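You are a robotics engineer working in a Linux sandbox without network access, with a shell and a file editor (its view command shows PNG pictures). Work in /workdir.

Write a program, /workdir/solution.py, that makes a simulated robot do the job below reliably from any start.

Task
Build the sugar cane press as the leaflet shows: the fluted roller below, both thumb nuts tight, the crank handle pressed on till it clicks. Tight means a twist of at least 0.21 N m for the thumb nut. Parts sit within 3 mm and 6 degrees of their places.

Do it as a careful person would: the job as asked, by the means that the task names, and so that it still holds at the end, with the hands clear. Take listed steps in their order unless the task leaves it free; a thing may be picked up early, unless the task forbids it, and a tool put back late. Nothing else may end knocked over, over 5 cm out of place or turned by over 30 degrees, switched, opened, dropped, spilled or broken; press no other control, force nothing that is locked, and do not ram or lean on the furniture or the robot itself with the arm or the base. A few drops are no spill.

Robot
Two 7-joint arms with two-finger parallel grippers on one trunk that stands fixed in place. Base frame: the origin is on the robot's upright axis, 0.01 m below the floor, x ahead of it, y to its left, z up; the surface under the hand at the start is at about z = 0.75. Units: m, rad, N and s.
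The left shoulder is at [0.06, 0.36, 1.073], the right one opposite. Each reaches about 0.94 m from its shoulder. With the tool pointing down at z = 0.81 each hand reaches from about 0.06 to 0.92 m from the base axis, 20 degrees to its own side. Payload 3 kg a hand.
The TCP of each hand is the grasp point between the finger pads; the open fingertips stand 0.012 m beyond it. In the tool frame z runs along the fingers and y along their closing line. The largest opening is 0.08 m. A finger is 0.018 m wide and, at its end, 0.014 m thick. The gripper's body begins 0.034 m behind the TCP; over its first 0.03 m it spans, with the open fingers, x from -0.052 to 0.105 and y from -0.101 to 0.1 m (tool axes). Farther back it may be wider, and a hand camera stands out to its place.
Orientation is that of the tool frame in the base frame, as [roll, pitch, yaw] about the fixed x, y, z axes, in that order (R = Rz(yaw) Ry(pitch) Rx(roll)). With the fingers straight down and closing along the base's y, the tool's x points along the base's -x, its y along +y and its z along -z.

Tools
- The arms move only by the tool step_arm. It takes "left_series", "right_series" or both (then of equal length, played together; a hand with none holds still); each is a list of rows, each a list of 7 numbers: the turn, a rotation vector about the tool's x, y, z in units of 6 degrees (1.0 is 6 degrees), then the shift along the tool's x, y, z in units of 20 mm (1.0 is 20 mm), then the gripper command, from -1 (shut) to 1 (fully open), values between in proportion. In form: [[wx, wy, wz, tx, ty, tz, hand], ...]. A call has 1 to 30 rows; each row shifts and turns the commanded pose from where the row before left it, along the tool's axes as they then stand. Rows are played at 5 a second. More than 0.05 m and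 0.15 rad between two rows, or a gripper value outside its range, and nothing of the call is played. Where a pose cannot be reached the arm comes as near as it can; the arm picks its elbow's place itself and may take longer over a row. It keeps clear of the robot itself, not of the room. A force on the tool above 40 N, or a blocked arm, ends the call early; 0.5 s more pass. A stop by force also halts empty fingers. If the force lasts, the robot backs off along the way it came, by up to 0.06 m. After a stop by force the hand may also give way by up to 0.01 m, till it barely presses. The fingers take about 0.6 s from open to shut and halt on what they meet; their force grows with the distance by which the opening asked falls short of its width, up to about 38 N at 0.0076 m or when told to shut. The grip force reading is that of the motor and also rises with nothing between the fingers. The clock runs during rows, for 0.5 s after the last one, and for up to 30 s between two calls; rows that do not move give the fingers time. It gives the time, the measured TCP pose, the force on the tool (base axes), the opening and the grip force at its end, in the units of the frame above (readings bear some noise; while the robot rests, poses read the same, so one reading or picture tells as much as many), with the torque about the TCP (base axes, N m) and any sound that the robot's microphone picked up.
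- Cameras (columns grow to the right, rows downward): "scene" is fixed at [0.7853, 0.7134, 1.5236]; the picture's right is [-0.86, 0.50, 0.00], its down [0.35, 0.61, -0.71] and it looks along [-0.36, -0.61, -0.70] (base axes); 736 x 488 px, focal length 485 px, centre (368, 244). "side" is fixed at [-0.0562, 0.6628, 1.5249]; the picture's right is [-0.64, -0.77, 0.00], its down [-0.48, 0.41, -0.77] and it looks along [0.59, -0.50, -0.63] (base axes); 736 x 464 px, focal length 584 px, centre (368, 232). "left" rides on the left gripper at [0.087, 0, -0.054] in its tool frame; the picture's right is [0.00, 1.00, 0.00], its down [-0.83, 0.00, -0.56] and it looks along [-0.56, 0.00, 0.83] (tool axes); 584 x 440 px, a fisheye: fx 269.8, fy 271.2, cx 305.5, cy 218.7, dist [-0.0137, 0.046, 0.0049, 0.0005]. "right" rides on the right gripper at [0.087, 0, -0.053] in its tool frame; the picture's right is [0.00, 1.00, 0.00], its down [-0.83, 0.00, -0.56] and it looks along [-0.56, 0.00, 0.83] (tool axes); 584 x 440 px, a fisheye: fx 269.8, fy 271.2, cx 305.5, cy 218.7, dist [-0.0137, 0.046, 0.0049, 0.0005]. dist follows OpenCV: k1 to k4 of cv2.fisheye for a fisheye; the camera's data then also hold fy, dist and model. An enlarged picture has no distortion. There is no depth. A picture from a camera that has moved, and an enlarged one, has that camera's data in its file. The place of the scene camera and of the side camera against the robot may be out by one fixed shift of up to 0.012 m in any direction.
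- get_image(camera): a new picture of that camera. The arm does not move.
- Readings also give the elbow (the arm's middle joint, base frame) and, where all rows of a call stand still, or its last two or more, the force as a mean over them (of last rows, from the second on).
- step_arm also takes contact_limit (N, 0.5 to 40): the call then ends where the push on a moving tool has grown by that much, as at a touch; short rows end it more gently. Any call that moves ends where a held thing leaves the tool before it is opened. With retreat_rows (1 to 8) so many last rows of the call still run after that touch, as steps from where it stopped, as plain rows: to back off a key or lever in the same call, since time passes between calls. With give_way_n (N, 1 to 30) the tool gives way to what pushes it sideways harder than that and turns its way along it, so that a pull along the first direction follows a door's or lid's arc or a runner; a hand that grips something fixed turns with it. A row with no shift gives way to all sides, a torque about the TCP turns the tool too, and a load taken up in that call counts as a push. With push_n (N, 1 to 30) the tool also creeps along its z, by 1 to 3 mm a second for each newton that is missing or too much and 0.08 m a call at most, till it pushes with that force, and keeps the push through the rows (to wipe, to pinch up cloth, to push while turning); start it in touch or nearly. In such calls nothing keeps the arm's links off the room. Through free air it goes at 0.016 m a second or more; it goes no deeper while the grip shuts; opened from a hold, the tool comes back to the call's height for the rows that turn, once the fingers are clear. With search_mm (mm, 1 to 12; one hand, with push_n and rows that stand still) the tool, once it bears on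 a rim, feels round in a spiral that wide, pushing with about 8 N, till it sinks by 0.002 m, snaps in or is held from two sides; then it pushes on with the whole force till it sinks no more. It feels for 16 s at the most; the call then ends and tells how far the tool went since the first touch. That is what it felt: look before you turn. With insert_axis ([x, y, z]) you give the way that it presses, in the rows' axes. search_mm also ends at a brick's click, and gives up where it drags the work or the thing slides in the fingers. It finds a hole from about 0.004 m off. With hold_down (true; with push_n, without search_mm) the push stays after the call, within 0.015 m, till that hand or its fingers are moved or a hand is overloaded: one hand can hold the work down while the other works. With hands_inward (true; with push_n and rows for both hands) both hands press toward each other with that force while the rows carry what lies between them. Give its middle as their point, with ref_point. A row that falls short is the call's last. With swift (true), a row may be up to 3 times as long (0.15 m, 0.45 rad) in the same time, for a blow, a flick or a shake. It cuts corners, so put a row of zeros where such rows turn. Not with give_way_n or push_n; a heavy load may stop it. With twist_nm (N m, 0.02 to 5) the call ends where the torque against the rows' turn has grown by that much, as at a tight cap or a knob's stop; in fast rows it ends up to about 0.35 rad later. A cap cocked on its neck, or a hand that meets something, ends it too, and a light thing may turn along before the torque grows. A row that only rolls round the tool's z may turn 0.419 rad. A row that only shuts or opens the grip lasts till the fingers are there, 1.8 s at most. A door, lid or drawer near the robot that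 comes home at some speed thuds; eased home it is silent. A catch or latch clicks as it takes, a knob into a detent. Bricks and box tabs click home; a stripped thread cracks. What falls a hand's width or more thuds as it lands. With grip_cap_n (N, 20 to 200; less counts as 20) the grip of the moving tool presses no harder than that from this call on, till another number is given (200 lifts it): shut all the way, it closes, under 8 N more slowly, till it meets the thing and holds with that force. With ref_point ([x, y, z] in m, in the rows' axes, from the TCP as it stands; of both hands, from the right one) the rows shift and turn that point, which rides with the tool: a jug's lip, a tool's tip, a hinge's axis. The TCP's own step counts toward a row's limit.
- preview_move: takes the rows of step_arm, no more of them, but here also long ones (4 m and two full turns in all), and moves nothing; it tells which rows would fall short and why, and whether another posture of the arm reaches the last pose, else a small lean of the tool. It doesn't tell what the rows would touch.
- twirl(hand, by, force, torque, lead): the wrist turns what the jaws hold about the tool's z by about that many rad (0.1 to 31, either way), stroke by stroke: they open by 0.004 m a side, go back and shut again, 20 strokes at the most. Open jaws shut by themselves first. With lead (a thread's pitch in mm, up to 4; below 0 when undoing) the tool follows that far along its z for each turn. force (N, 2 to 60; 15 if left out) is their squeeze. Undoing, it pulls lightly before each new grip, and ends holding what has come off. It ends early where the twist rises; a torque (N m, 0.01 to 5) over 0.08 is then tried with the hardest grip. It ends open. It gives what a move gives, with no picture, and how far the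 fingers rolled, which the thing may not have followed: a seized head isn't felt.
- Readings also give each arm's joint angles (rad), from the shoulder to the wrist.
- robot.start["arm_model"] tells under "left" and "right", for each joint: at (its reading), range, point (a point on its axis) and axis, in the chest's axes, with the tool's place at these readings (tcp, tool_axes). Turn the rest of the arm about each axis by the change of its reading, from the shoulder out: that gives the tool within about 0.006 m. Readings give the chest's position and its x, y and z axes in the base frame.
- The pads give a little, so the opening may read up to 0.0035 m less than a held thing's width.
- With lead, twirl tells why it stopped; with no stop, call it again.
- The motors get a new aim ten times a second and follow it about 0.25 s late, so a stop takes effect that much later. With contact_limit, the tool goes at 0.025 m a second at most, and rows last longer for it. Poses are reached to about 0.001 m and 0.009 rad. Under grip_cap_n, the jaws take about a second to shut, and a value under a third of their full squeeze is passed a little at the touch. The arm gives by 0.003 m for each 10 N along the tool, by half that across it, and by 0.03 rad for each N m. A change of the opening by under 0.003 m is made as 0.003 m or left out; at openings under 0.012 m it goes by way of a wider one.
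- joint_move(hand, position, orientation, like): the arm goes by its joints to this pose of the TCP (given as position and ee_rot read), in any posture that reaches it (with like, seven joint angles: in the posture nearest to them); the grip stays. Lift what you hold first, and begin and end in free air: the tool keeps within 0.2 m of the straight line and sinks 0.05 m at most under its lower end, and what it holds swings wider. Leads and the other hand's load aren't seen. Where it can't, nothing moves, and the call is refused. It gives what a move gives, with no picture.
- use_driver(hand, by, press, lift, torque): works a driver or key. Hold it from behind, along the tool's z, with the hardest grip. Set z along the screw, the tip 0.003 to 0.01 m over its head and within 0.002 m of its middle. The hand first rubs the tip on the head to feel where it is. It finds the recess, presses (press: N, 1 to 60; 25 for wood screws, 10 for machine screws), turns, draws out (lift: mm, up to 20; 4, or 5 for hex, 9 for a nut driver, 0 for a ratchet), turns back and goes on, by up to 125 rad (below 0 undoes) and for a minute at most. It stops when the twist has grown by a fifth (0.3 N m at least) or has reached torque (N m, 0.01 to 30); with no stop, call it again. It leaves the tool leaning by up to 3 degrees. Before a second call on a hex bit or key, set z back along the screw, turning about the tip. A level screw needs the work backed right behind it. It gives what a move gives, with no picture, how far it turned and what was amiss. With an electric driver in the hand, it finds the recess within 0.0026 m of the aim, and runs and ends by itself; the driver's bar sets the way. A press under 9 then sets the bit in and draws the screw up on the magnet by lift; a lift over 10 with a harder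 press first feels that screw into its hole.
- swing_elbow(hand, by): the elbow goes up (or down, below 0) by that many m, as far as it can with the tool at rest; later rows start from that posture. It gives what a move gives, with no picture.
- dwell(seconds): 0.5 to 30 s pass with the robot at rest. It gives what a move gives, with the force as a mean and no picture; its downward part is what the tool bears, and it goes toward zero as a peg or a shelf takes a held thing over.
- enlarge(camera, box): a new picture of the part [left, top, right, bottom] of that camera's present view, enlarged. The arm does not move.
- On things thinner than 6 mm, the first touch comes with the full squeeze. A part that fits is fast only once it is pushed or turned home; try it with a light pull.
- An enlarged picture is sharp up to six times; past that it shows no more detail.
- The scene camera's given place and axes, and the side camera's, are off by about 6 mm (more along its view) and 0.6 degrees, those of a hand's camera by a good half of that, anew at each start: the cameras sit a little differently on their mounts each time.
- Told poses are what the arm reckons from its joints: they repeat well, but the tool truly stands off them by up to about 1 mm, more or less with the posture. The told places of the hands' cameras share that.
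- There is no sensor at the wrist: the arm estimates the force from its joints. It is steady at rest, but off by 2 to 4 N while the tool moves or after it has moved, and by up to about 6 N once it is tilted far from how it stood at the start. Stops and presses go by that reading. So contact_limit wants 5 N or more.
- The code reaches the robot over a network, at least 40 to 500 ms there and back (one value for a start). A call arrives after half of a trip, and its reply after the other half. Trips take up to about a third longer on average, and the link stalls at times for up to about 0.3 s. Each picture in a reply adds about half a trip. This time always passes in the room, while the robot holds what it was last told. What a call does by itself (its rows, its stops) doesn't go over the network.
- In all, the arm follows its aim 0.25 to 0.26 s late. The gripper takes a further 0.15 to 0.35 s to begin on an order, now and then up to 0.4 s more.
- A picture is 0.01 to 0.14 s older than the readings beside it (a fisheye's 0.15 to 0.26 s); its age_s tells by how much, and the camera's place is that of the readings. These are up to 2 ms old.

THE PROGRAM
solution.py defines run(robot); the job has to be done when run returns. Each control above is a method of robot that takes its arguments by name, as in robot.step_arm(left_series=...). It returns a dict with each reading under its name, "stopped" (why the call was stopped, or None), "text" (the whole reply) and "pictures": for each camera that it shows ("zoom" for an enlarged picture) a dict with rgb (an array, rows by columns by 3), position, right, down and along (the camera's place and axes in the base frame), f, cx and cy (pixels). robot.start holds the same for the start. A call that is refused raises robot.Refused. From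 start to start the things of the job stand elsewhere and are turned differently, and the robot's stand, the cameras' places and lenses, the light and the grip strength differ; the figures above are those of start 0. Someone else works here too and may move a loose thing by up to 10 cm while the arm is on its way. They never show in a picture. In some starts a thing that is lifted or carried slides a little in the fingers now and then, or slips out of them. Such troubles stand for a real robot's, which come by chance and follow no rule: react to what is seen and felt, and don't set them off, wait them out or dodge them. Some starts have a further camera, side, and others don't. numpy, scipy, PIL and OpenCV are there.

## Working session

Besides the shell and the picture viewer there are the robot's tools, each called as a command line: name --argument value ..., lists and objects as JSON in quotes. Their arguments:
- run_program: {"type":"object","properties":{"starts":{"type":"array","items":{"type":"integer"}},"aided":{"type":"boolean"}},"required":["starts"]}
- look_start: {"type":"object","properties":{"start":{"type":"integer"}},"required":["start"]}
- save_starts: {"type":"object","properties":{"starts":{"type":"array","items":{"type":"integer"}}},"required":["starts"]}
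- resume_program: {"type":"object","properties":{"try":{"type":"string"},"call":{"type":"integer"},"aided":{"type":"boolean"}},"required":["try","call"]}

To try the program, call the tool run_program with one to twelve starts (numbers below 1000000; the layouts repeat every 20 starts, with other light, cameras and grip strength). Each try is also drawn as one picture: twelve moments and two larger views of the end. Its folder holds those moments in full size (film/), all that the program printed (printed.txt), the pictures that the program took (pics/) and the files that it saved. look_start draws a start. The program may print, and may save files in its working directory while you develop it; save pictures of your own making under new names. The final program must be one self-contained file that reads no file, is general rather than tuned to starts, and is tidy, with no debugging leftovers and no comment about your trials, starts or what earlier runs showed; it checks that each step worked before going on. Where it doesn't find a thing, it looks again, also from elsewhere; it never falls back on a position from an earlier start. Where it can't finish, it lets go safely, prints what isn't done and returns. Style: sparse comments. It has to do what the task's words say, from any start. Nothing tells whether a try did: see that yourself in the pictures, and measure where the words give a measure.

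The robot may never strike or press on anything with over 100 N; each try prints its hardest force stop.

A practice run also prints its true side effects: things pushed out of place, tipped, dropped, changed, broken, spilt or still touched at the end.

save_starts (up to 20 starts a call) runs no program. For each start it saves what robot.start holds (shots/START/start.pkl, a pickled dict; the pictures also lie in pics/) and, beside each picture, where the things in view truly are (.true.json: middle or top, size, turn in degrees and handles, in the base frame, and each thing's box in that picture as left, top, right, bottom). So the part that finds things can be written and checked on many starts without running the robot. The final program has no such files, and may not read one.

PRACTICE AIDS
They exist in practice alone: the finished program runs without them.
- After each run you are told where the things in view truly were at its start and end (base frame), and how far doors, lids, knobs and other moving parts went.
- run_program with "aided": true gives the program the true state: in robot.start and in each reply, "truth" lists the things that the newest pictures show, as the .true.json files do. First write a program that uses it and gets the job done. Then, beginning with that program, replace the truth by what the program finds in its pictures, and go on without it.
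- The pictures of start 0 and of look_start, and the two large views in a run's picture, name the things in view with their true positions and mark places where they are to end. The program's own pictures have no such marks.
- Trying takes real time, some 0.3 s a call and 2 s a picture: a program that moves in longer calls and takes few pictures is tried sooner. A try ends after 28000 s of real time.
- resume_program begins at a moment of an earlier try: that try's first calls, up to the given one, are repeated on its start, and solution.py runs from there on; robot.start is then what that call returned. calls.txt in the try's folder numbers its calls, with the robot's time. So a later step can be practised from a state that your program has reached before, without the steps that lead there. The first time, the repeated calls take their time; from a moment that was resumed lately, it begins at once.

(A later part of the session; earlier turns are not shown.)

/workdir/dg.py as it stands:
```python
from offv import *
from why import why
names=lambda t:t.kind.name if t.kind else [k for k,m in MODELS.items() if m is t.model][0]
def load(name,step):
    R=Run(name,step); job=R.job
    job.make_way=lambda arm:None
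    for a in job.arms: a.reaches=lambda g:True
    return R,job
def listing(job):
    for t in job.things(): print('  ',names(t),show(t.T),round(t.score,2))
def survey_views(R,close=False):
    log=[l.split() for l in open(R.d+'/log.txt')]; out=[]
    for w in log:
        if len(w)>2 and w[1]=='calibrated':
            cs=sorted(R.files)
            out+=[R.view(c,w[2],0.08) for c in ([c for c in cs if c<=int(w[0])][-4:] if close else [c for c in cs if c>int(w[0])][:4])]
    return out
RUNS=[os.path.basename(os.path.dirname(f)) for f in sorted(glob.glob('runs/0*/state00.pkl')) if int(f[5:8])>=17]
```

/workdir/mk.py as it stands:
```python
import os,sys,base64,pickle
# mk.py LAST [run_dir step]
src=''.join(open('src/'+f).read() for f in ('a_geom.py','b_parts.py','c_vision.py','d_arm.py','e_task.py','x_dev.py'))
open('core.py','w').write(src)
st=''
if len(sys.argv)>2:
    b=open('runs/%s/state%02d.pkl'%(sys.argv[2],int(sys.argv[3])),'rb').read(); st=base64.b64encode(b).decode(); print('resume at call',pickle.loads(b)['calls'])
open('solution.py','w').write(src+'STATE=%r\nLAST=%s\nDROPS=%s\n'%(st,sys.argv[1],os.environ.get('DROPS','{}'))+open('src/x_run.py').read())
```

```bash
cd /workdir && cat src/d_arm.py src/x_dev.py
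```

```text
# ---------------------------------------------------------------- an arm

class Setback(Exception):
    """A step that didn't work and may be tried again; lost is a part that isn't where it was thought to be."""

    def __init__(self, message, lost=None):
        super().__init__(message)
        self.lost = lost


class Arm:
    def __init__(self, robot, name, state):
        self.robot, self.name, self.state = robot, name, state
        self.sign = 1 if name == "right" else -1
        self.opening = 0.08
        self.mount, self.frame = np.zeros(6), None
        self.lens = robot.start["pictures"][name]
        axes = np.c_[self.lens["right"], self.lens["down"], self.lens["along"]]
        self.camera = inv(self.T) @ pose(self.lens["position"], axes)
        model = robot.start["arm_model"][name]
        chest = pose(robot.start["chest position"], np.array(robot.start["chest axes"]).T)
        self.rest, self.limits = np.array(model["at"]), np.array(model["range"]).T
        self.pivots, self.axes = carry(chest, model["point"]), unit(np.array(model["axis"]) @ chest[:3, :3].T)
        self.rest_tool = chest @ pose(model["tcp"], np.array(model["tool_axes"]).T)

    def read(self, key):
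        return np.array(self.state[f"{self.name}_{key}"], float)

    @property
    def T(self):
        return pose(self.read("position"), Rotation.from_euler("xyz", self.read("ee_rot")).as_matrix())

    @property
    def width(self):
        return float(self.read("width"))

    @property
    def force(self):
        return self.read("mean force" if f"{self.name}_mean force" in self.state else "wrist_force")

    def call(self, control, **arguments):
        try:
            reply = getattr(self.robot, control)(**arguments)
        except self.robot.Refused as refusal:
            raise Setback(f"{control} was refused: {refusal}") from None
        if f"{self.name}_position" in reply:
            self.state.clear()
            self.state.update(reply)
        return reply

    def azimuth(self, point):
        return np.arctan2(point[1] - self.pivots[0, 1], point[0] - self.pivots[0, 0])

    def split(self, T):
        """A tool pose as place, lean from straight down, and yaw counted within the wrist's range."""
        axis = np.cross([0, 0, -1], T[:3, 2])
        lean = unit(axis) * np.arctan2(np.linalg.norm(axis), -T[2, 2])
        middle = self.azimuth(T[:3, 3]) - self.sign * self.limits[:, 6].mean()
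        yaw = heading(spin(-lean) @ T[:3, :3] @ DOWN[:3, :3])
        return np.r_[T[:3, 3], lean, middle + (yaw - middle + np.pi) % (2 * np.pi) - np.pi]

    @staticmethod
    def join(x):
        return pose(x[:3], spin(x[3:6])) @ rz(x[6]) @ DOWN

    def chain(self, angles):
        turn, place = np.tile(np.eye(3), (len(angles), 1, 1)), np.zeros((len(angles), 3))
        pivots, axes = [], []
        for pivot, axis, change in zip(self.pivots, self.axes, (angles - self.rest).T):
            pivots.append(turn @ pivot + place)
            axes.append(turn @ axis)
            turn = turn @ spin(change[:, None] * axis)
            place = pivots[-1] - turn @ pivot
        return np.stack(pivots, 1), np.stack(axes, 1), turn @ self.rest_tool[:3, 3] + place, turn @ self.rest_tool[:3, :3]

    def postures(self, poses):
        """For each tool pose: joint angles, their strain (infinite out of reach) and points along the forearm."""
        poses = np.array(poses)
        angles = np.tile([0, 0.3, 0, 1.9, 0, 1.0, 0], (len(poses), 1))
        angles[:, 0] = [self.sign * self.azimuth(T[:3, 3]) for T in poses]
        angles[:, 6] = angles[:, 0] - [self.sign * self.split(T)[6] for T in poses]
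        low, high = self.limits[0] + [0.1, 0.1, 0.1, 0.44, 0.1, 0.1, 0.1], self.limits[1] - 0.06
        ease = np.array([1, 1, 0.3, 1, 1, 1, 1])
        for _ in range(40):
            pivots, axes, tcp, turn = self.chain(angles)
            error = np.c_[poses[:, :3, 3] - tcp, 0.3 * spin_of(poses[:, :3, :3] @ turn.transpose(0, 2, 1))]
            J = np.concatenate([np.cross(axes, tcp[:, None] - pivots), 0.3 * axes], 2) * ease[:, None]
            step = (J @ np.linalg.solve(J.transpose(0, 2, 1) @ J + 2e-4 * np.eye(6), error[..., None]))[..., 0] * ease
            angles = np.clip(angles + step / np.maximum(1, np.abs(step).max(1, keepdims=True) / 0.3), low, high)
        room = np.minimum(angles - low, high - angles)
        strain = (np.maximum(0, 1 - room / 0.3) ** 2).sum(1) + 3 * np.maximum(0, 0.5 - angles[:, 5])
        strain[np.linalg.norm(error, axis=1) > 0.002] = np.inf
        forearm = np.stack([unit(pivots[:, 3] - pivots[:, 5]), self.sign * axes[:, 5]], 1)
        return angles, strain, pivots[:, 5:6] + FOREARM @ forearm

    def course(self, goals, stride, turn, start=None, eased=True):
        """Poses, one to a row, along straight legs through the goals."""
        corners = np.array([self.split(T) for T in [self.T if start is None else start, *goals]])
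        poses = []
        for a, b in zip(corners, corners[1:]):
            leg = b - a
            if abs(leg[6]) > 2 * np.pi - 0.4:
                leg[6] -= 2 * np.pi * np.sign(leg[6])
            length = max(np.linalg.norm(leg[:3]) / stride, (np.linalg.norm(leg[3:6]) + abs(leg[6])) / turn, 1e-6)
            pace = np.ones(int(np.ceil(length)))
            if eased and stride * length > 0.012:
                pace = np.r_[0.35, pace, 0.35]
            poses += [self.join(a + t * leg) for t in np.cumsum(pace) / pace.sum()]
        return poses

    def rows(self, poses):
        steps = [inv(A) @ B for A, B in zip([self.T, *poses], poses)]
        hand = float(np.clip(self.opening / 0.04 - 1, -1, 1))
        return [[*map(float, spin_of(S[:3, :3]) / (6 * DEG)), *map(float, S[:3, 3] / 0.02), hand] for S in steps]

    def reaches(self, goals):
        rows = self.rows(self.course(goals, 0.3, 1.3, eased=False))
        try:
            return "fall short" not in self.call("preview_move", **{self.name + "_series": rows[:30]})["text"]
        except Setback:
            return False

    def play(self, poses, pause=0, **options):
        rows = self.rows(poses + poses[-1:] * pause)
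        for k in range(0, len(rows), 30):
            reply = self.call("step_arm", **{self.name + "_series": rows[k:k + 30]}, **options)
            if reply["stopped"]:
                break
        return reply

    def move(self, *goals, stride=0.04, eased=True):
        stopped = self.play(self.course(goals, stride, 0.14, eased=eased), pause=1)["stopped"]
        distance, angle = apart(self.T, goals[-1])
        if stopped or distance > 0.008 or angle > 0.04:
            raise Setback(f"the {self.name} hand didn't arrive ({stopped or 'out of reach'})")

    def rise(self, height):
        if self.T[2, 3] < height - MM:
            self.move(shift(z=height - self.T[2, 3]) @ self.T)

    def swing(self, goal):
        """Goes to the goal through free air, into the arm's usual posture."""
        try:
            self.call("joint_move", hand=self.name, position=goal[:3, 3].tolist(), like=self.postures([goal])[0][0].tolist(),
                      orientation=Rotation.from_matrix(goal[:3, :3]).as_euler("xyz").tolist())
        except Setback:
            self.move(goal)

    def feel(self, goal, limit):
        """Goes slowly toward the goal. Tells whether a touch stopped it."""
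        return bool(self.play(self.course([goal], 0.004, 0.03, eased=False), contact_limit=limit)["stopped"])

    def grip(self, opening, **options):
        self.opening = opening
        self.play([self.T], pause=2, **options)

    def settle(self, goal, marks, tolerance, axis=(0, 0, 1)):
        """Brings the marks (tool axes) to where the goal has them, across the axis; a wiggle frees stuck joints."""
        if np.greater(apart(self.T, goal), (0.012, 0.07)).any():
            self.feel(goal, 9)
        for k in range(24):
            miss = carry(goal, marks) - carry(self.T, marks)
            along = miss @ axis
            across = np.linalg.norm(miss - np.outer(along, axis), axis=1).max()
            if across < tolerance * (1 + k / 16) and abs(along.mean()) < MM:
                if k > 5: note("  settle tries", k, round(across / MM, 2))  #dev
                return
            step = offset(self.T, goal) / min(k + 1, 3)
            wiggle = np.r_[3 * MM * (np.array(axis) + np.cross(axis, [np.cos(2.4 * k), np.sin(2.4 * k), np.sin(2.4 * k)])),
                           0, 0, 0.02 * (-1) ** k]
            if self.play([nudged(self.T, step + t * wiggle) for t in (1, 0.6, 0.25, 0)])["stopped"]:
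                raise Setback("the hand was stopped while lining up")

    def aim(self, target, distance, yaw, slant, off_axis=15 * DEG):
        """The tool pose whose camera sees the target from this distance and slant, clear of the fingers."""
        pitch = np.arctan2(-self.camera[0, 2], self.camera[2, 2]) - slant - off_axis
        turn = (rz(yaw) @ ry(pitch) @ DOWN)[:3, :3]
        eye = target - distance * carry(rz(yaw), [np.sin(slant), 0, -np.cos(slant)])
        return pose(eye - turn @ self.camera[:3, 3], turn)

    def view(self, points=None, margin=0.0):
        """An enlarged picture that takes in the points, or else all that lies clear of the fingers."""
        low, high = np.array([-0.62, -0.95]), np.array([0.62, 0.29])
        if points is not None:
            local = carry(inv(self.T @ self.camera @ pose(self.mount[:3], spin(self.mount[3:]))), points)
            depth = np.maximum(local[:, 2:], 0.03)
            low = np.clip(((local[:, :2] - margin) / depth).min(0), -1.0, 0.7)
            high = np.clip(((local[:, :2] + margin) / depth).max(0), low + 0.1, 1.0)
            spare = np.maximum(0.36 - (high - low), 0) / 2
            low, high = low - spare, high + spare
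        corners = np.array([low, [high[0], low[1]], [low[0], high[1]], high])
        radius = np.linalg.norm(corners, axis=1, keepdims=True)
        if self.lens.get("model") == "fisheye":
            angle = np.arctan(radius)
            radius = angle * (1 + sum(k * angle ** (2 * n + 2) for n, k in enumerate(self.lens["dist"])))
        u, v = (unit(corners) * radius * self.lens["f"] + [self.lens["cx"], self.lens["cy"]]).T
        height, width = self.lens["rgb"].shape[:2]
        edges = np.clip([max(u[0], u[2]), max(v[0], v[1]), min(u[1], u[3]), min(v[2], v[3])], 0, [width, height] * 2)
        picture = self.call("enlarge", camera=self.name, box=[int(round(e)) for e in edges])["pictures"]["zoom"]
        return View(picture, self.mount, hand_screen(self.T, self.width))



# ---- dev
import pickle, time, traceback, os, base64
np.set_printoptions(precision=2, suppress=True, linewidth=220)
UNITS = np.array([1 / MM] * 3 + [1 / DEG] * 3)
DEV = dict(calls=0, snaps=0, log=None, truth={}, t=0)
def note(*a):
    if DEV['log']: print("%4d" % DEV['calls'], *a, file=DEV['log'], flush=True)
def show(T): return np.r_[T[:3, 3] / MM, spin_of(T[:3, :3]) / DEG].round(1)
def snap(tag, view, *things):
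    if not DEV['log']: return
    im = cv2.resize(np.ascontiguousarray(view.picture['rgb'][..., ::-1]), None, fx=1.5, fy=1.5, interpolation=cv2.INTER_CUBIC)
    for t, c in zip(things, [(0, 255, 0), (255, 255, 0)] * 9):
        o = Outline(t.model, t.T, view, [x for x in things if x is not t], 5000)
        if len(o.points):
            for u, v in o.placed(t.T)[1]: cv2.circle(im, (int(round((u + .5) * 1.5 - .5)), int(round((v + .5) * 1.5 - .5))), 1, c, -1)
    DEV['snaps'] += 1
    cv2.imwrite("s%04d_%s.jpg" % (view.call, tag), im[::-1, ::-1], [1, 85])
class Spy:
    def __init__(self, robot): self.robot, self.start, self.Refused = robot, robot.start, robot.Refused
    def __getattr__(self, name):
        def f(**k):
            DEV['calls'] += 1
            try: r = getattr(self.robot, name)(**k)
            except self.Refused as e: note("REFUSED", name, e); raise
            if r.get('stopped') and 'as much as was asked' not in r['stopped']: note("STOP", name, r['stopped'])
            if name == 'preview_move' and 'fall short' in r['text']: note("PREVIEW", r['text'][:300].replace('\n', ' | '))
            if name == 'step_arm': [note("SHORT", l[:200]) for l in r['text'].split('\n') if 'out of reach' in l]
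            for key in r:
                if 'sound' in key or 'hear' in key: note("SOUND", key, r[key])
            if 'truth' in r and DEV.get('lost') and name == 'enlarge':
                what, F = DEV.pop('lost'); DEV['calls'] += 1
                seen = [t for x in (r['truth'], self.robot.get_image(camera='scene')['truth']) for t in (sum(x.values(), []) if isinstance(x, dict) else x)]
                for c, t in {tuple((carry(inv(F), t['centre']) / MM).round().astype(int).tolist()): t for t in seen if t['name'] == what}.items():
                    note("TRUE", what, c, ((np.array(t['foot_top_z']) - F[2, 3]) / MM).round(), round(t['yaw'] - heading(F) / DEG), 'tilt', t.get('tilt'))
            DEV['t'] = r.get('time_s', DEV['t'])
            for h in ('left', 'right'):
                if h + '_elbow' in r and abs(r[h + '_elbow'][1]) > DEV.get(h, 0.5) + 0.02: DEV[h] = abs(r[h + '_elbow'][1]); note("ELBOW", h, r[h + '_elbow'])
            return r
        return f
MODELS = dict(FRAME=FRAME, LEAFLET=LEAFLET, ROLLER_REST=ROLLER_REST, PLATE_REST=PLATE_REST, SURROUNDINGS=SURROUNDINGS)
def dump(job, step):
    if not DEV['log']: return
    pack = lambda L: [(ORDER.index(t.kind) if t.kind else [k for k, m in MODELS.items() if m is t.model][0], t.T, t.score, t.usual) for t in L]
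    start = job.arms[0].robot.start
    slim = {k: v for k, v in start.items() if k not in ('pictures', 'text', 'truth')}
    slim['pictures'] = {h: dict(start['pictures'][h], rgb=start['pictures'][h]['rgb'].shape) for h in ('left', 'right')}
    pickle.dump(dict(step=step, calls=DEV['calls'], start=slim, table=job.table, fixed=pack(job.fixed), built=pack(job.built), loose=pack(job.loose),
                     arms=[(a.mount, a.frame, a.opening) for a in job.arms]), open('state%02d.pkl' % step, 'wb'))
def restore(robot, d):
    now = robot.start
    for p in d['start']['pictures'].values(): p['rgb'] = np.zeros(p['rgb'], np.uint8)
    robot.start = d['start']; job = Assembly(robot)
    job.arms[0].state.update(now)
    un = lambda L: [Thing(ORDER[k].model, T, ORDER[k], s, f if isinstance(f, bool) else f == 0) if isinstance(k, int) else Thing(MODELS[k], T, None, s, f) for k, T, s, f in L]
    job.table, job.fixed, job.built, job.loose = d['table'], un(d['fixed']), un(d['built']), un(d['loose']); job.frame = job.fixed[0]
    for a, (m, f, o) in zip(job.arms, d['arms']): a.mount, a.frame, a.opening = m, f, o
    DEV['calls'] = d['calls']
    if hasattr(robot, 'robot'): job.arms[0].call('dwell', seconds=0.5)
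    return job

def chaos(transfer, route):
    drops = DEV.get('drops', {})
    if DEV.get('step') in drops and not transfer.stopover:
        lo, hi = drops.pop(DEV['step']); arm = transfer.arm
        poses = arm.course(route, 0.03, 0.14, eased=False); k = min(int(DEV['rng'].uniform(lo, hi)), len(poses) - 2)
        rows = arm.rows(poses[:k]); arm.opening = min(arm.width + (0.03 if transfer.part.kind is PAN else 0.012), 0.08)
        for r in rows[-4:]: r[6] = arm.opening / 0.04 - 1
        for i in range(-len(rows) // 30 * 30, 0, 30): arm.call("step_arm", **{arm.name + "_series": rows[i:i + 30 or None]})
        lost = Thing(transfer.part.model, transfer.T, transfer.part.kind)
        note("CHAOS", k, len(poses), show(inv(arm.frame) @ transfer.T)); DEV['lost'] = (lost.kind.name, arm.frame); DEV['job'].carried = None
        raise Dropped("test drop", lost)
class Dropped(Setback): pass
_print = print
def print(*a, **k):
    if k or not globals().get('DROPS'): _print(*a, **k)
```

```bash
cd /workdir && cat src/b_parts.py
```

```text
# ---------------------------------------------------------------- the kit (mm)
# Press axes: x from the feed plate to the back, y from the crank along the rollers, z up from the table.

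SIGNS = list(itertools.product((1, -1), repeat=2))


def frame_solids():
    solids = [box(-79.9, 79.9, -94.9, 94.9, 0, 8, 3)]
    for a, b in SIGNS:
        solids += [disc(67 * a, 82 * b, 4.5, 8, 9.5), box(13.15 * a, 26.9 * a, 60.03 * b, 69.97 * b, 8, 157.3, 1.1),
                   box(-46 + 3.25 * a, -46 + 7.3 * a, 45.1 * b, 58.95 * b, 8, 99.8)]
    saddle = [(8, -19), (79.9, -19)] + arc(79.9, 0, 7.35, 270, 90, 15) + [(79.9, 19), (8, 19)]
    for a in (1, -1):
        solids += [disc(20 * a, 65 * a, 3, 157.3, 180, 1), box(66.7 * a, 71.3 * a, -30, 30, 8, 13.5, 0.5),
                   Prism([saddle], 54 * a, 76 * a, axis=1),
                   box(-49.25, -42.75, 54 * a, 58.95 * a, 8, 96.1), box(-49.25, -42.75, 45.1 * a, 54 * a, 8, 56)]
    return solids


def block_solids(height, saddle):
    top = arc(0, height, 7.37, 360, 180, 15) if saddle else []
    core = [(-12.55, 0)] + arc(0, 0, 7.37, 180, 0, 15) + [(12.55, 0), (12.55, height)] + top + [(-12.55, height)]
    cheeks = [box(12.55 * a, 19 * a, 5.7 * b, 11 * b, 0, height, 0.87) for a, b in SIGNS]
    return [Prism([[(z, x) for x, z in core[::-1]]], -11, 11, axis=1)] + cheeks


def roller_solids(radius, reach):
    return [shaft(radius, -39.4, 39.4, bevel=0.5), shaft(11, -52, 52, bevel=1), shaft(6.9, -reach, 76, bevel=0.5)]


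FRAME = Model(frame_solids())
LONG_END = Model([shaft(6.9, -96, -76), shaft(4.8, -111, -96, bevel=1)], 1.03)
ROLLER_REST = Model([box(-43, 43, -37, 37, -31.2, -18.2)])
PLATE_REST = Model([box(-25, 25, -45, 45, -6, 0, 0.5)] + [box(3 * a, 12 * a, -45, 45, 0, 18, 1) for a in (1, -1)])
LEAFLET = Model([Prism([[(0, -96), (265, 53), (0, 96)]], -210, 210, axis=1)], 6.1)
SURROUNDINGS = Model([box(420, 520, -720, 900, 0, 900), box(-700, 420, -720, -620, 0, 900),
                      box(-250, 420, 630, 900, 0, 120)], 20)
BENCH_TOP = np.array([(-0.25, -0.62), (0.42, 0.63)])

HALF_TURN = [np.eye(4), rz(np.pi)]
TILTS = (0, 7, -7, 14, -14, 22, -22, 30, -30, 38, -38)
STEEP = (0, 12, -12, 24, -24, 36, -36, 48, -48)
ALL_ROUND = (*range(0, 360, 18), 45, 135, 225, 315)


def flipped(symmetries, height):
    return symmetries + [S @ shift(z=height * MM) @ rx(np.pi) for S in symmetries]


class Hold:
    """The tool's pose G in a part's axes, the part's width there, and the openings to take it and to let it go."""

    def __init__(self, G, width, cost, spare=0.016):
        self.G, self.width, self.cost = G, width, cost
        self.wide, self.loose = min(max(width + spare, 0.024), 0.08), min(max(width + 0.007, 0.013), 0.08)

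    def fits(self, width):
        return max(self.width - 4.5 * MM, 0.8 * MM) < width < self.width + 2 * MM


def holds(points, across, width, tilts=TILTS, cost=0.0):
    """Holds at the points (the best first) with the fingers closing along x or y, tilted about that line."""
    return [Hold(pose(np.multiply(point, MM)) @ rz(yaw * DEG) @ ry(tilt * DEG) @ DOWN, width * MM, cost + 0.1 * ((k + 1) // 2) ** 2)
            for k, point in enumerate(points) for yaw in {"x": (90, 270), "y": (0, 180)}[across] for tilt in tilts]


def holds_round(middle, size, across, cost=0.0):
    """Holds on a block with the fingers closing along one axis (0 to 2), at its faces and at its edges."""
    line, u, v = np.roll(np.eye(3), -across, 0)
    found = []
    for out in (u, -u, v, -v, u + v, u - v, v - u, -u - v):
        at_face = out @ out == 1
        for inset, tilt, side in itertools.product(
                (8, 0) if at_face else (3,), (0, 18, -18, 36, -36) if at_face else (0, 9, -9, 27, -27, 45, -45), (1, -1)):
            z = spin(tilt * DEG * line) @ unit(-out)
            G = pose((middle + out * (np.divide(size, 2) - inset)) * MM, np.c_[side * np.cross(line, z), side * line, z])
            found.append(Hold(G, size[across] * MM, cost + 0.03 * (8 - inset)))
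    return found


class Kind:
    """A sort of part.

    seats: its places in the press. faces: (turn, yaw period) of the ways it can lie, the usual one first.
    fitting, moving: the holds for putting it into its seat, and for setting it down elsewhere or on another face.
    stages: heights over the seat at which it is lined up. play: how nearly it has to be lined up.
    short: how far from its seat it may be let go, to slide or be turned home.
    rest: what it usually lies on, and raised: by how much that lifts it.
    """

    def __init__(self, name, model, symmetries, seats, faces, fitting, moving, stages, play=0.35, short=0, rest=None, raised=0):
        self.name, self.model, self.symmetries, self.rest = name, model, symmetries, rest
        self.seats = [pose(np.array(seat) * MM) for seat in seats]
        self.faces = [(model.standing(turn), period * DEG) for turn, period in faces]
        self.fitting, self.moving, twins = fitting, [], np.zeros((1, 4, 4))
        for hold in moving:
            if np.abs(twins - hold.G).max((1, 2)).min() > 1e-4:
                self.moving.append(hold)
                twins = np.vstack([twins, np.array(symmetries) @ hold.G])
        self.stages, self.play, self.short, self.raised = np.array(stages) * MM, play * MM, short * MM, raised * MM


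UPRIGHT, ON_SIDE, ON_END, UPTURNED = np.eye(4), rx(np.pi / 2), ry(np.pi / 2), rx(np.pi)
ROLLED = [ry(angle * DEG) for angle in range(0, 360, 15)]

PAN = Kind(
    "juice pan",
    Model([Prism([rounded(64.8, 40.6, 8), rounded(63.8, 39.6, 7)[::-1]], 3, 27.7),
           Prism([rounded(64.8, 40.6, 8)], 0, 3, bevel=3)]),
    HALF_TURN, seats=[(0, 0, 8)], faces=[(UPRIGHT, 180)],
    fitting=[hold for x in (63.6, -63.6) for hold in holds([(x, y, 22) for y in (0, 12, -12)], "x", 3)],
    moving=holds([(x, 39.4, 22) for x in (0, 22, -22, 44, -44)], "y", 3) + holds([(63.6, y, 22) for y in (0, 20, -20)], "x", 3),
    stages=(105, 14), play=0.6)
FLUTED = Kind(
    "fluted roller", Model(roller_solids(23.7, 96) + [shaft(4.8, -111, -96, bevel=1)], 1.53),
    ROLLED, seats=[(0, 0, 79.6)], faces=[(UPRIGHT, 360)],
    fitting=holds([(0, y, 2) for y in (-2, -8, 6)], "x", 47.4),
    moving=holds([(0, y, 2) for y in (-2, -16, 14, -30, 30)], "x", 47.4, STEEP),
    stages=(95, 18), play=0.7, rest=ROLLER_REST, raised=7.5)
SMOOTH = Kind(
    "smooth roller", Model(roller_solids(24, 76), 1.53),
    [S @ roll for S in HALF_TURN for roll in ROLLED], seats=[(0, 0, 132.6)], faces=[(UPRIGHT, 180)],
    fitting=holds([(0, y, 2) for y in (0, -7, 7)], "x", 48),
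    moving=holds([(0, y, 2) for y in (0, 15, 30)], "x", 48, STEEP),
    stages=(42, 18), play=0.7, rest=ROLLER_REST, raised=7.2)
TALL = Kind(
    "tall block", Model(block_solids(53, True), 1.03),
    flipped(HALF_TURN, 53), seats=[(0, 65, 80), (0, -65, 80)], faces=[(UPRIGHT, 180), (ON_SIDE, 180), (ON_END, 180)],
    fitting=holds([(0, 0, 48)], "y", 22),
    moving=[hold for k in range(3) for hold in holds_round((0, 0, 26.5), (38, 22, 53), k, 0.5 * (k == 2))],
    stages=(106, 82), short=26)
SHORT = Kind(
    "short block", Model(block_solids(23.6, False), 1.03),
    HALF_TURN, seats=[(0, 65, 133), (0, -65, 133)], faces=[(UPRIGHT, 180), (ON_SIDE, 360), (ON_END, 360), (UPTURNED, 180)],
    fitting=holds([(0, 0, 26)], "y", 22),
    moving=[hold for k in range(3) for hold in holds_round((0, 0, 11.8), (38, 22, 23.6), k, 0.5 * (k == 2))],
    stages=(53, 29), short=16)
BRIDGE = Kind(
    "top bridge",
    Model([Prism([rect(-28, 28, -80, 80), arc(20, 65, 3.85)[::-1], arc(-20, -65, 3.85)[::-1]], 0, 8),
           box(-7, 7, -29.8, 29.8, 8, 26, 2.5)], 1.53),
    HALF_TURN, seats=[(0, 0, 157.3)], faces=[(UPRIGHT, 180), (UPTURNED, 180)],
    fitting=holds([(0, 0, 25)], "x", 14),
    moving=holds([(0, 0, 25), (0, 18, 25)], "x", 14, STEEP) + holds([(0, 0, 25)], "y", 59.6)
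    + holds([(0, 45, 14)], "x", 56, STEEP, 0.5) + holds([(0, y, 1) for y in (0, 20, 45)], "x", 56, np.add(TILTS, 180)),
    stages=(38, 27))
NUT = Kind(
    "thumb nut", Model([disc(0, 0, 13.9, 6.5, 20.2, 2), disc(0, 0, 8.9, 0, 6.5)], 1.03, rough=0.65),
    [rz(angle * DEG) for angle in range(0, 360, 15)], seats=[(20, 65, 165.3), (-20, -65, 165.3)],
    faces=[(UPRIGHT, 1), (UPTURNED, 1), (ON_SIDE, 360), (rx(53 * DEG), 360)],
    fitting=holds([(0, 0, 16)], "x", 27.8, TILTS[:7])[:7],
    moving=holds_round((0, 0, 11.35), (27.8, 15, 23.7), 0) + holds_round((0, 0, 10.1), (24, 24, 20.2), 2, 0.2)[:2],
    stages=(30, 19), short=7)
PLATE = Kind(
    "feed plate",
    Model([Prism([rect(-52, 52, 0, 100), arc(20, 50.2, 14)[::-1], arc(-20, 50.2, 14)[::-1]], -2.5, 2.5, axis=0)], 1.03),
    flipped(HALF_TURN, 100), seats=[(-46, 0, 56)], faces=[(UPRIGHT, 180), (ON_END, 180)],
    fitting=holds([(0, 0, 100)], "x", 5),
    moving=[Hold(shift(10.9 * MM, 0, 0.05) @ ON_END @ rz(np.pi) @ DOWN, 11.5 * MM, 0, 0.014)],
    stages=(62, 49), short=28, rest=PLATE_REST, raised=6)
CRANK = Kind(
    "crank handle",
    Model([shaft(12, -26, 0, bevel=1), box(0, 58, -26, -20, -8, 8, 0.8), shaft(12, -70, -26, x=50, bevel=4)], 1.03),
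    [np.eye(4)], seats=[(0, -95, 79.6)], faces=[(UPRIGHT, 360), (UPTURNED, 360)],
    fitting=holds([(50, -50, 3)], "x", 24) + holds([(50, -50, -3)], "x", 24, np.add(TILTS, 180)),
    moving=holds([(50, -48, 5), (0, -7, 5)], "x", 24) + holds([(50, -48, -5), (0, -7, -5)], "x", 24, np.add(TILTS, 180))
    + holds([(50, -45, 5), (50, -45, -5)], "y", 50, ALL_ROUND), stages=(31, 20))
ORDER = [PAN, FLUTED, TALL, SMOOTH, SHORT, BRIDGE, NUT, PLATE, CRANK]
SURE = 0.55


class Thing:
    """A model in its place; for a part also how clearly it was seen there, and whether it lies in its usual way."""

    def __init__(self, model, T, kind=None, score=1.0, usual=False):
        self.model, self.T, self.kind, self.score, self.usual = model, T, kind, score, usual

    @property
    def middle(self):
        return carry(self.T, self.model.middle)

    @property
    def bottom(self):
        return self.points()[:, 2].min()

    def points(self, every=1):
        return carry(self.T, self.model.point[::every])

    def distance(self, points, reach):
        return self.model.distance(carry(inv(self.T), points), reach)

    def cuts(self, other, slack=1.5 * MM):
        inside = np.vstack([self.middle + (self.points(3) - self.middle) * share for share in (0.2, 0.6, 1)])
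        return other.distance(inside, 0) < -slack

    def overlaps(self, other):
        return self.cuts(other) or other.cuts(self) or np.linalg.norm(self.middle - other.middle) < 0.02


# ---------------------------------------------------------------- the gripper (mm, tool axes)

def finger_solids(width, grown=0.0):
    g, y = grown, width / MM / 2
    loop = [(y, 12 + g), (y, -6.5 - g), (y + 9 - g, -7.5 - g), (y + 11 - g, -34), (y + 25.5 + g, -34),
            (y + 25.5 + g, -22), (y + 14.5 + g, -6), (y + 14.5 + g, 12 + g)]
    return [Prism([outline], -9.3 - g, 9.3 + g, axis=0) for outline in (loop, [(-u, v) for u, v in loop[::-1]])]


def lattice(x0, x1, y0, y1, z0, z1, step):
    """Points over the faces of a box."""
    axes = [np.linspace(a, b, int(np.ceil((b - a) / step)) + 1) for a, b in ((x0, x1), (y0, y1), (z0, z1))]
    points = np.stack(np.meshgrid(*axes), -1).reshape(-1, 3)
    return points[((points == points.min(0)) | (points == points.max(0))).any(1)] * MM


HAND_BODY = np.vstack([
    lattice(-20, 20, -101, 101, -46, -34, 5), lattice(-24, 24, -101, 101, -70, -58, 12),
    lattice(-30, 30, -101, 101, -125, -85, 14), lattice(-52, -28, -22, 22, -79, -45, 6),
    carry(shift(0.088, 0, -0.0655) @ ry(-34.4 * DEG), lattice(-12.5, 12.5, -11.5, 11.5, -12.5, 12.5, 5)),
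    carry(shift(0.052, 0, -0.080) @ ry(-24 * DEG), lattice(-28, 28, -5, 5, -5, 5, 5)),
    [(x * MM, y * MM, -z * MM) for z in range(105, 260, 12) for x, y in arc(0, 0, 45, end=345, step=15)],
    carry(rz(45 * DEG), lattice(40, 90, -28, 28, -140, -105, 12))])

# Middles of spheres that cover the wrist and forearm: toward the elbow, and along the wrist's axis.
FOREARM = np.array([(0, -8), (0, 22), (0, 52), (0, 82), (45, 82), (90, 76), (135, 66), (180, 45), (220, 10), (270, 0)]) * MM
FOREARM_RADIUS = 0.052


def finger_points(width):
    pad = np.vstack([lattice(-9, 9, 0, 14.5, -6.5, 12, 4), lattice(-10, 10, 14, 20, -15, -14, 4),
                     lattice(-10.5, 10.5, 12, 25.5, -34, -22, 5)]) + [0, width / 2, 0]
    return np.vstack([pad, pad * [1, -1, 1]])


def hand_screen(T, width):
    """The parts of the hand that hide things from its camera."""
    return Thing(Model(finger_solids(width, 1.5) + [box(-20, 20, -101, 101, -90, -34.5)], 50), T)
```

```bash
cd /workdir && cat t16.py t17.py; python3 mk.py 12; python3 t17.py 037_start236 911 2>&1 | tail -40
```

```text
from dg import *
import lay
R,job=load(sys.argv[1],int(sys.argv[2])); job.trace=[]
def search(*a): raise Setback("in sight")
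job.search=search
def pick(t): job.trace.append(t); job.loose.remove(t.part); print(t.arm.name,t.part.kind.name,t.away,t.opening,*((t.arm.split(T) * np.r_[UNITS, 1 / DEG]).round() for T in (t.grasp,t.goal@t.hold.G)))
def put(t,goal): t.part.T=goal; job.loose.append(t.part)
job.pick,job.put_down,job.hand_over=pick,put,lambda t:job.trace.append(t.onward)
STEPS=[(k,s) for k in ORDER for s in k.seats]
print(lay.step(job,*STEPS[len(job.built)]))
from dg import *
R,job=load(sys.argv[1],int(sys.argv[2]))
STEPS=[(k,s) for k in ORDER for s in k.seats]
kind,seat=STEPS[len(job.built)]
F=job.frame.T
for t in job.things(): print('  ',names(t),show(inv(F)@t.T),round(t.score,2))
for p in job.at_hand(kind):
    print(kind.name,show(inv(F)@p.T)); why(job,p,6)
   FRAME [0. 0. 0. 0. 0. 0.] 0.78
   LEAFLET [ 299. -116.    0.    0.    0.    2.] 1.0
   SURROUNDINGS [0. 0. 0. 0. 0. 0.] 1.0
   ROLLER_REST [  50.7 -283.4   31.     0.    -0.    13.3] 1.0
   PLATE_REST [-32.1 282.4   6.   -0.    0.3  11.1] 1.0
   ROLLER_REST [ 131.8 -264.    31.8    0.1    0.    13.3] 1.0
   juice pan [0. 0. 8. 0. 0. 0.] 1.0
   fluted roller [ 0.   0.  79.6  0.   0.   0. ] 1.0
   tall block [-0. 65. 80.  0.  0.  0.] 1.0
   tall block [  0. -65.  80.   0.   0.   0.] 1.0
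   smooth roller [  0.    0.  132.6   0.    0.    0. ] 1.0
   short block [ -0.  65. 133.   0.   0.   0.] 1.0
   short block [  0. -65. 133.   0.   0.   0.] 1.0
   top bridge [  0.    0.  157.3   0.    0.    0. ] 1.0
   thumb nut [ 20.   65.  165.3   0.    0.    0. ] 1.0
   thumb nut [-20.  -65.  165.3   0.    0.    0. ] 1.0
   feed plate [-34.7 282.7   5.1   0.    0.1  15.8] 0.85
   crank handle [-142.8 -206.4   10.4    0.3    0.2  -20.7] 0.77
feed plate [-34.7 282.7   5.1   0.    0.1  15.8]
  any 20.0 FRAME [0.0, inf] 0.005 [-0.0, 0.0, 0.0, 108.0] [0.0, 0.0, 100.0]
  any 20.0 FRAME [0.4, 0.0] 0.005 [-0.0, 0.0, 0.0, -72.0] [0.0, 0.0, 100.0]
  any 20.0 FRAME [0.1, inf] 0.005 [-7.0, -2.0, -0.0, 108.0] [0.0, 0.0, 100.0]
  any 20.0 FRAME [0.2, 0.0] 0.005 [7.0, 2.0, 0.0, -72.0] [0.0, 0.0, 100.0]
  ok  20.0 FRAME [0.0, inf] 0.005 [-0.0, 0.0, 0.0, 108.0] [0.0, 0.0, 100.0]
  ok  20.0 FRAME [0.4, 0.0] 0.005 [-0.0, 0.0, 0.0, -72.0] [0.0, 0.0, 100.0]
  ok  20.0 FRAME [0.1, inf] 0.005 [-7.0, -2.0, -0.0, 108.0] [0.0, 0.0, 100.0]
  ok  20.0 FRAME [0.2, 0.0] 0.005 [7.0, 2.0, 0.0, -72.0] [0.0, 0.0, 100.0]
  ok  20.0 FRAME [0.0, inf] 0.005 [7.0, 2.0, 0.0, 108.0] [0.0, 0.0, 100.0]
  ok  20.0 FRAME [0.7, 0.0] 0.005 [-7.0, -2.0, -0.0, -72.0] [0.0, 0.0, 100.0]
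```

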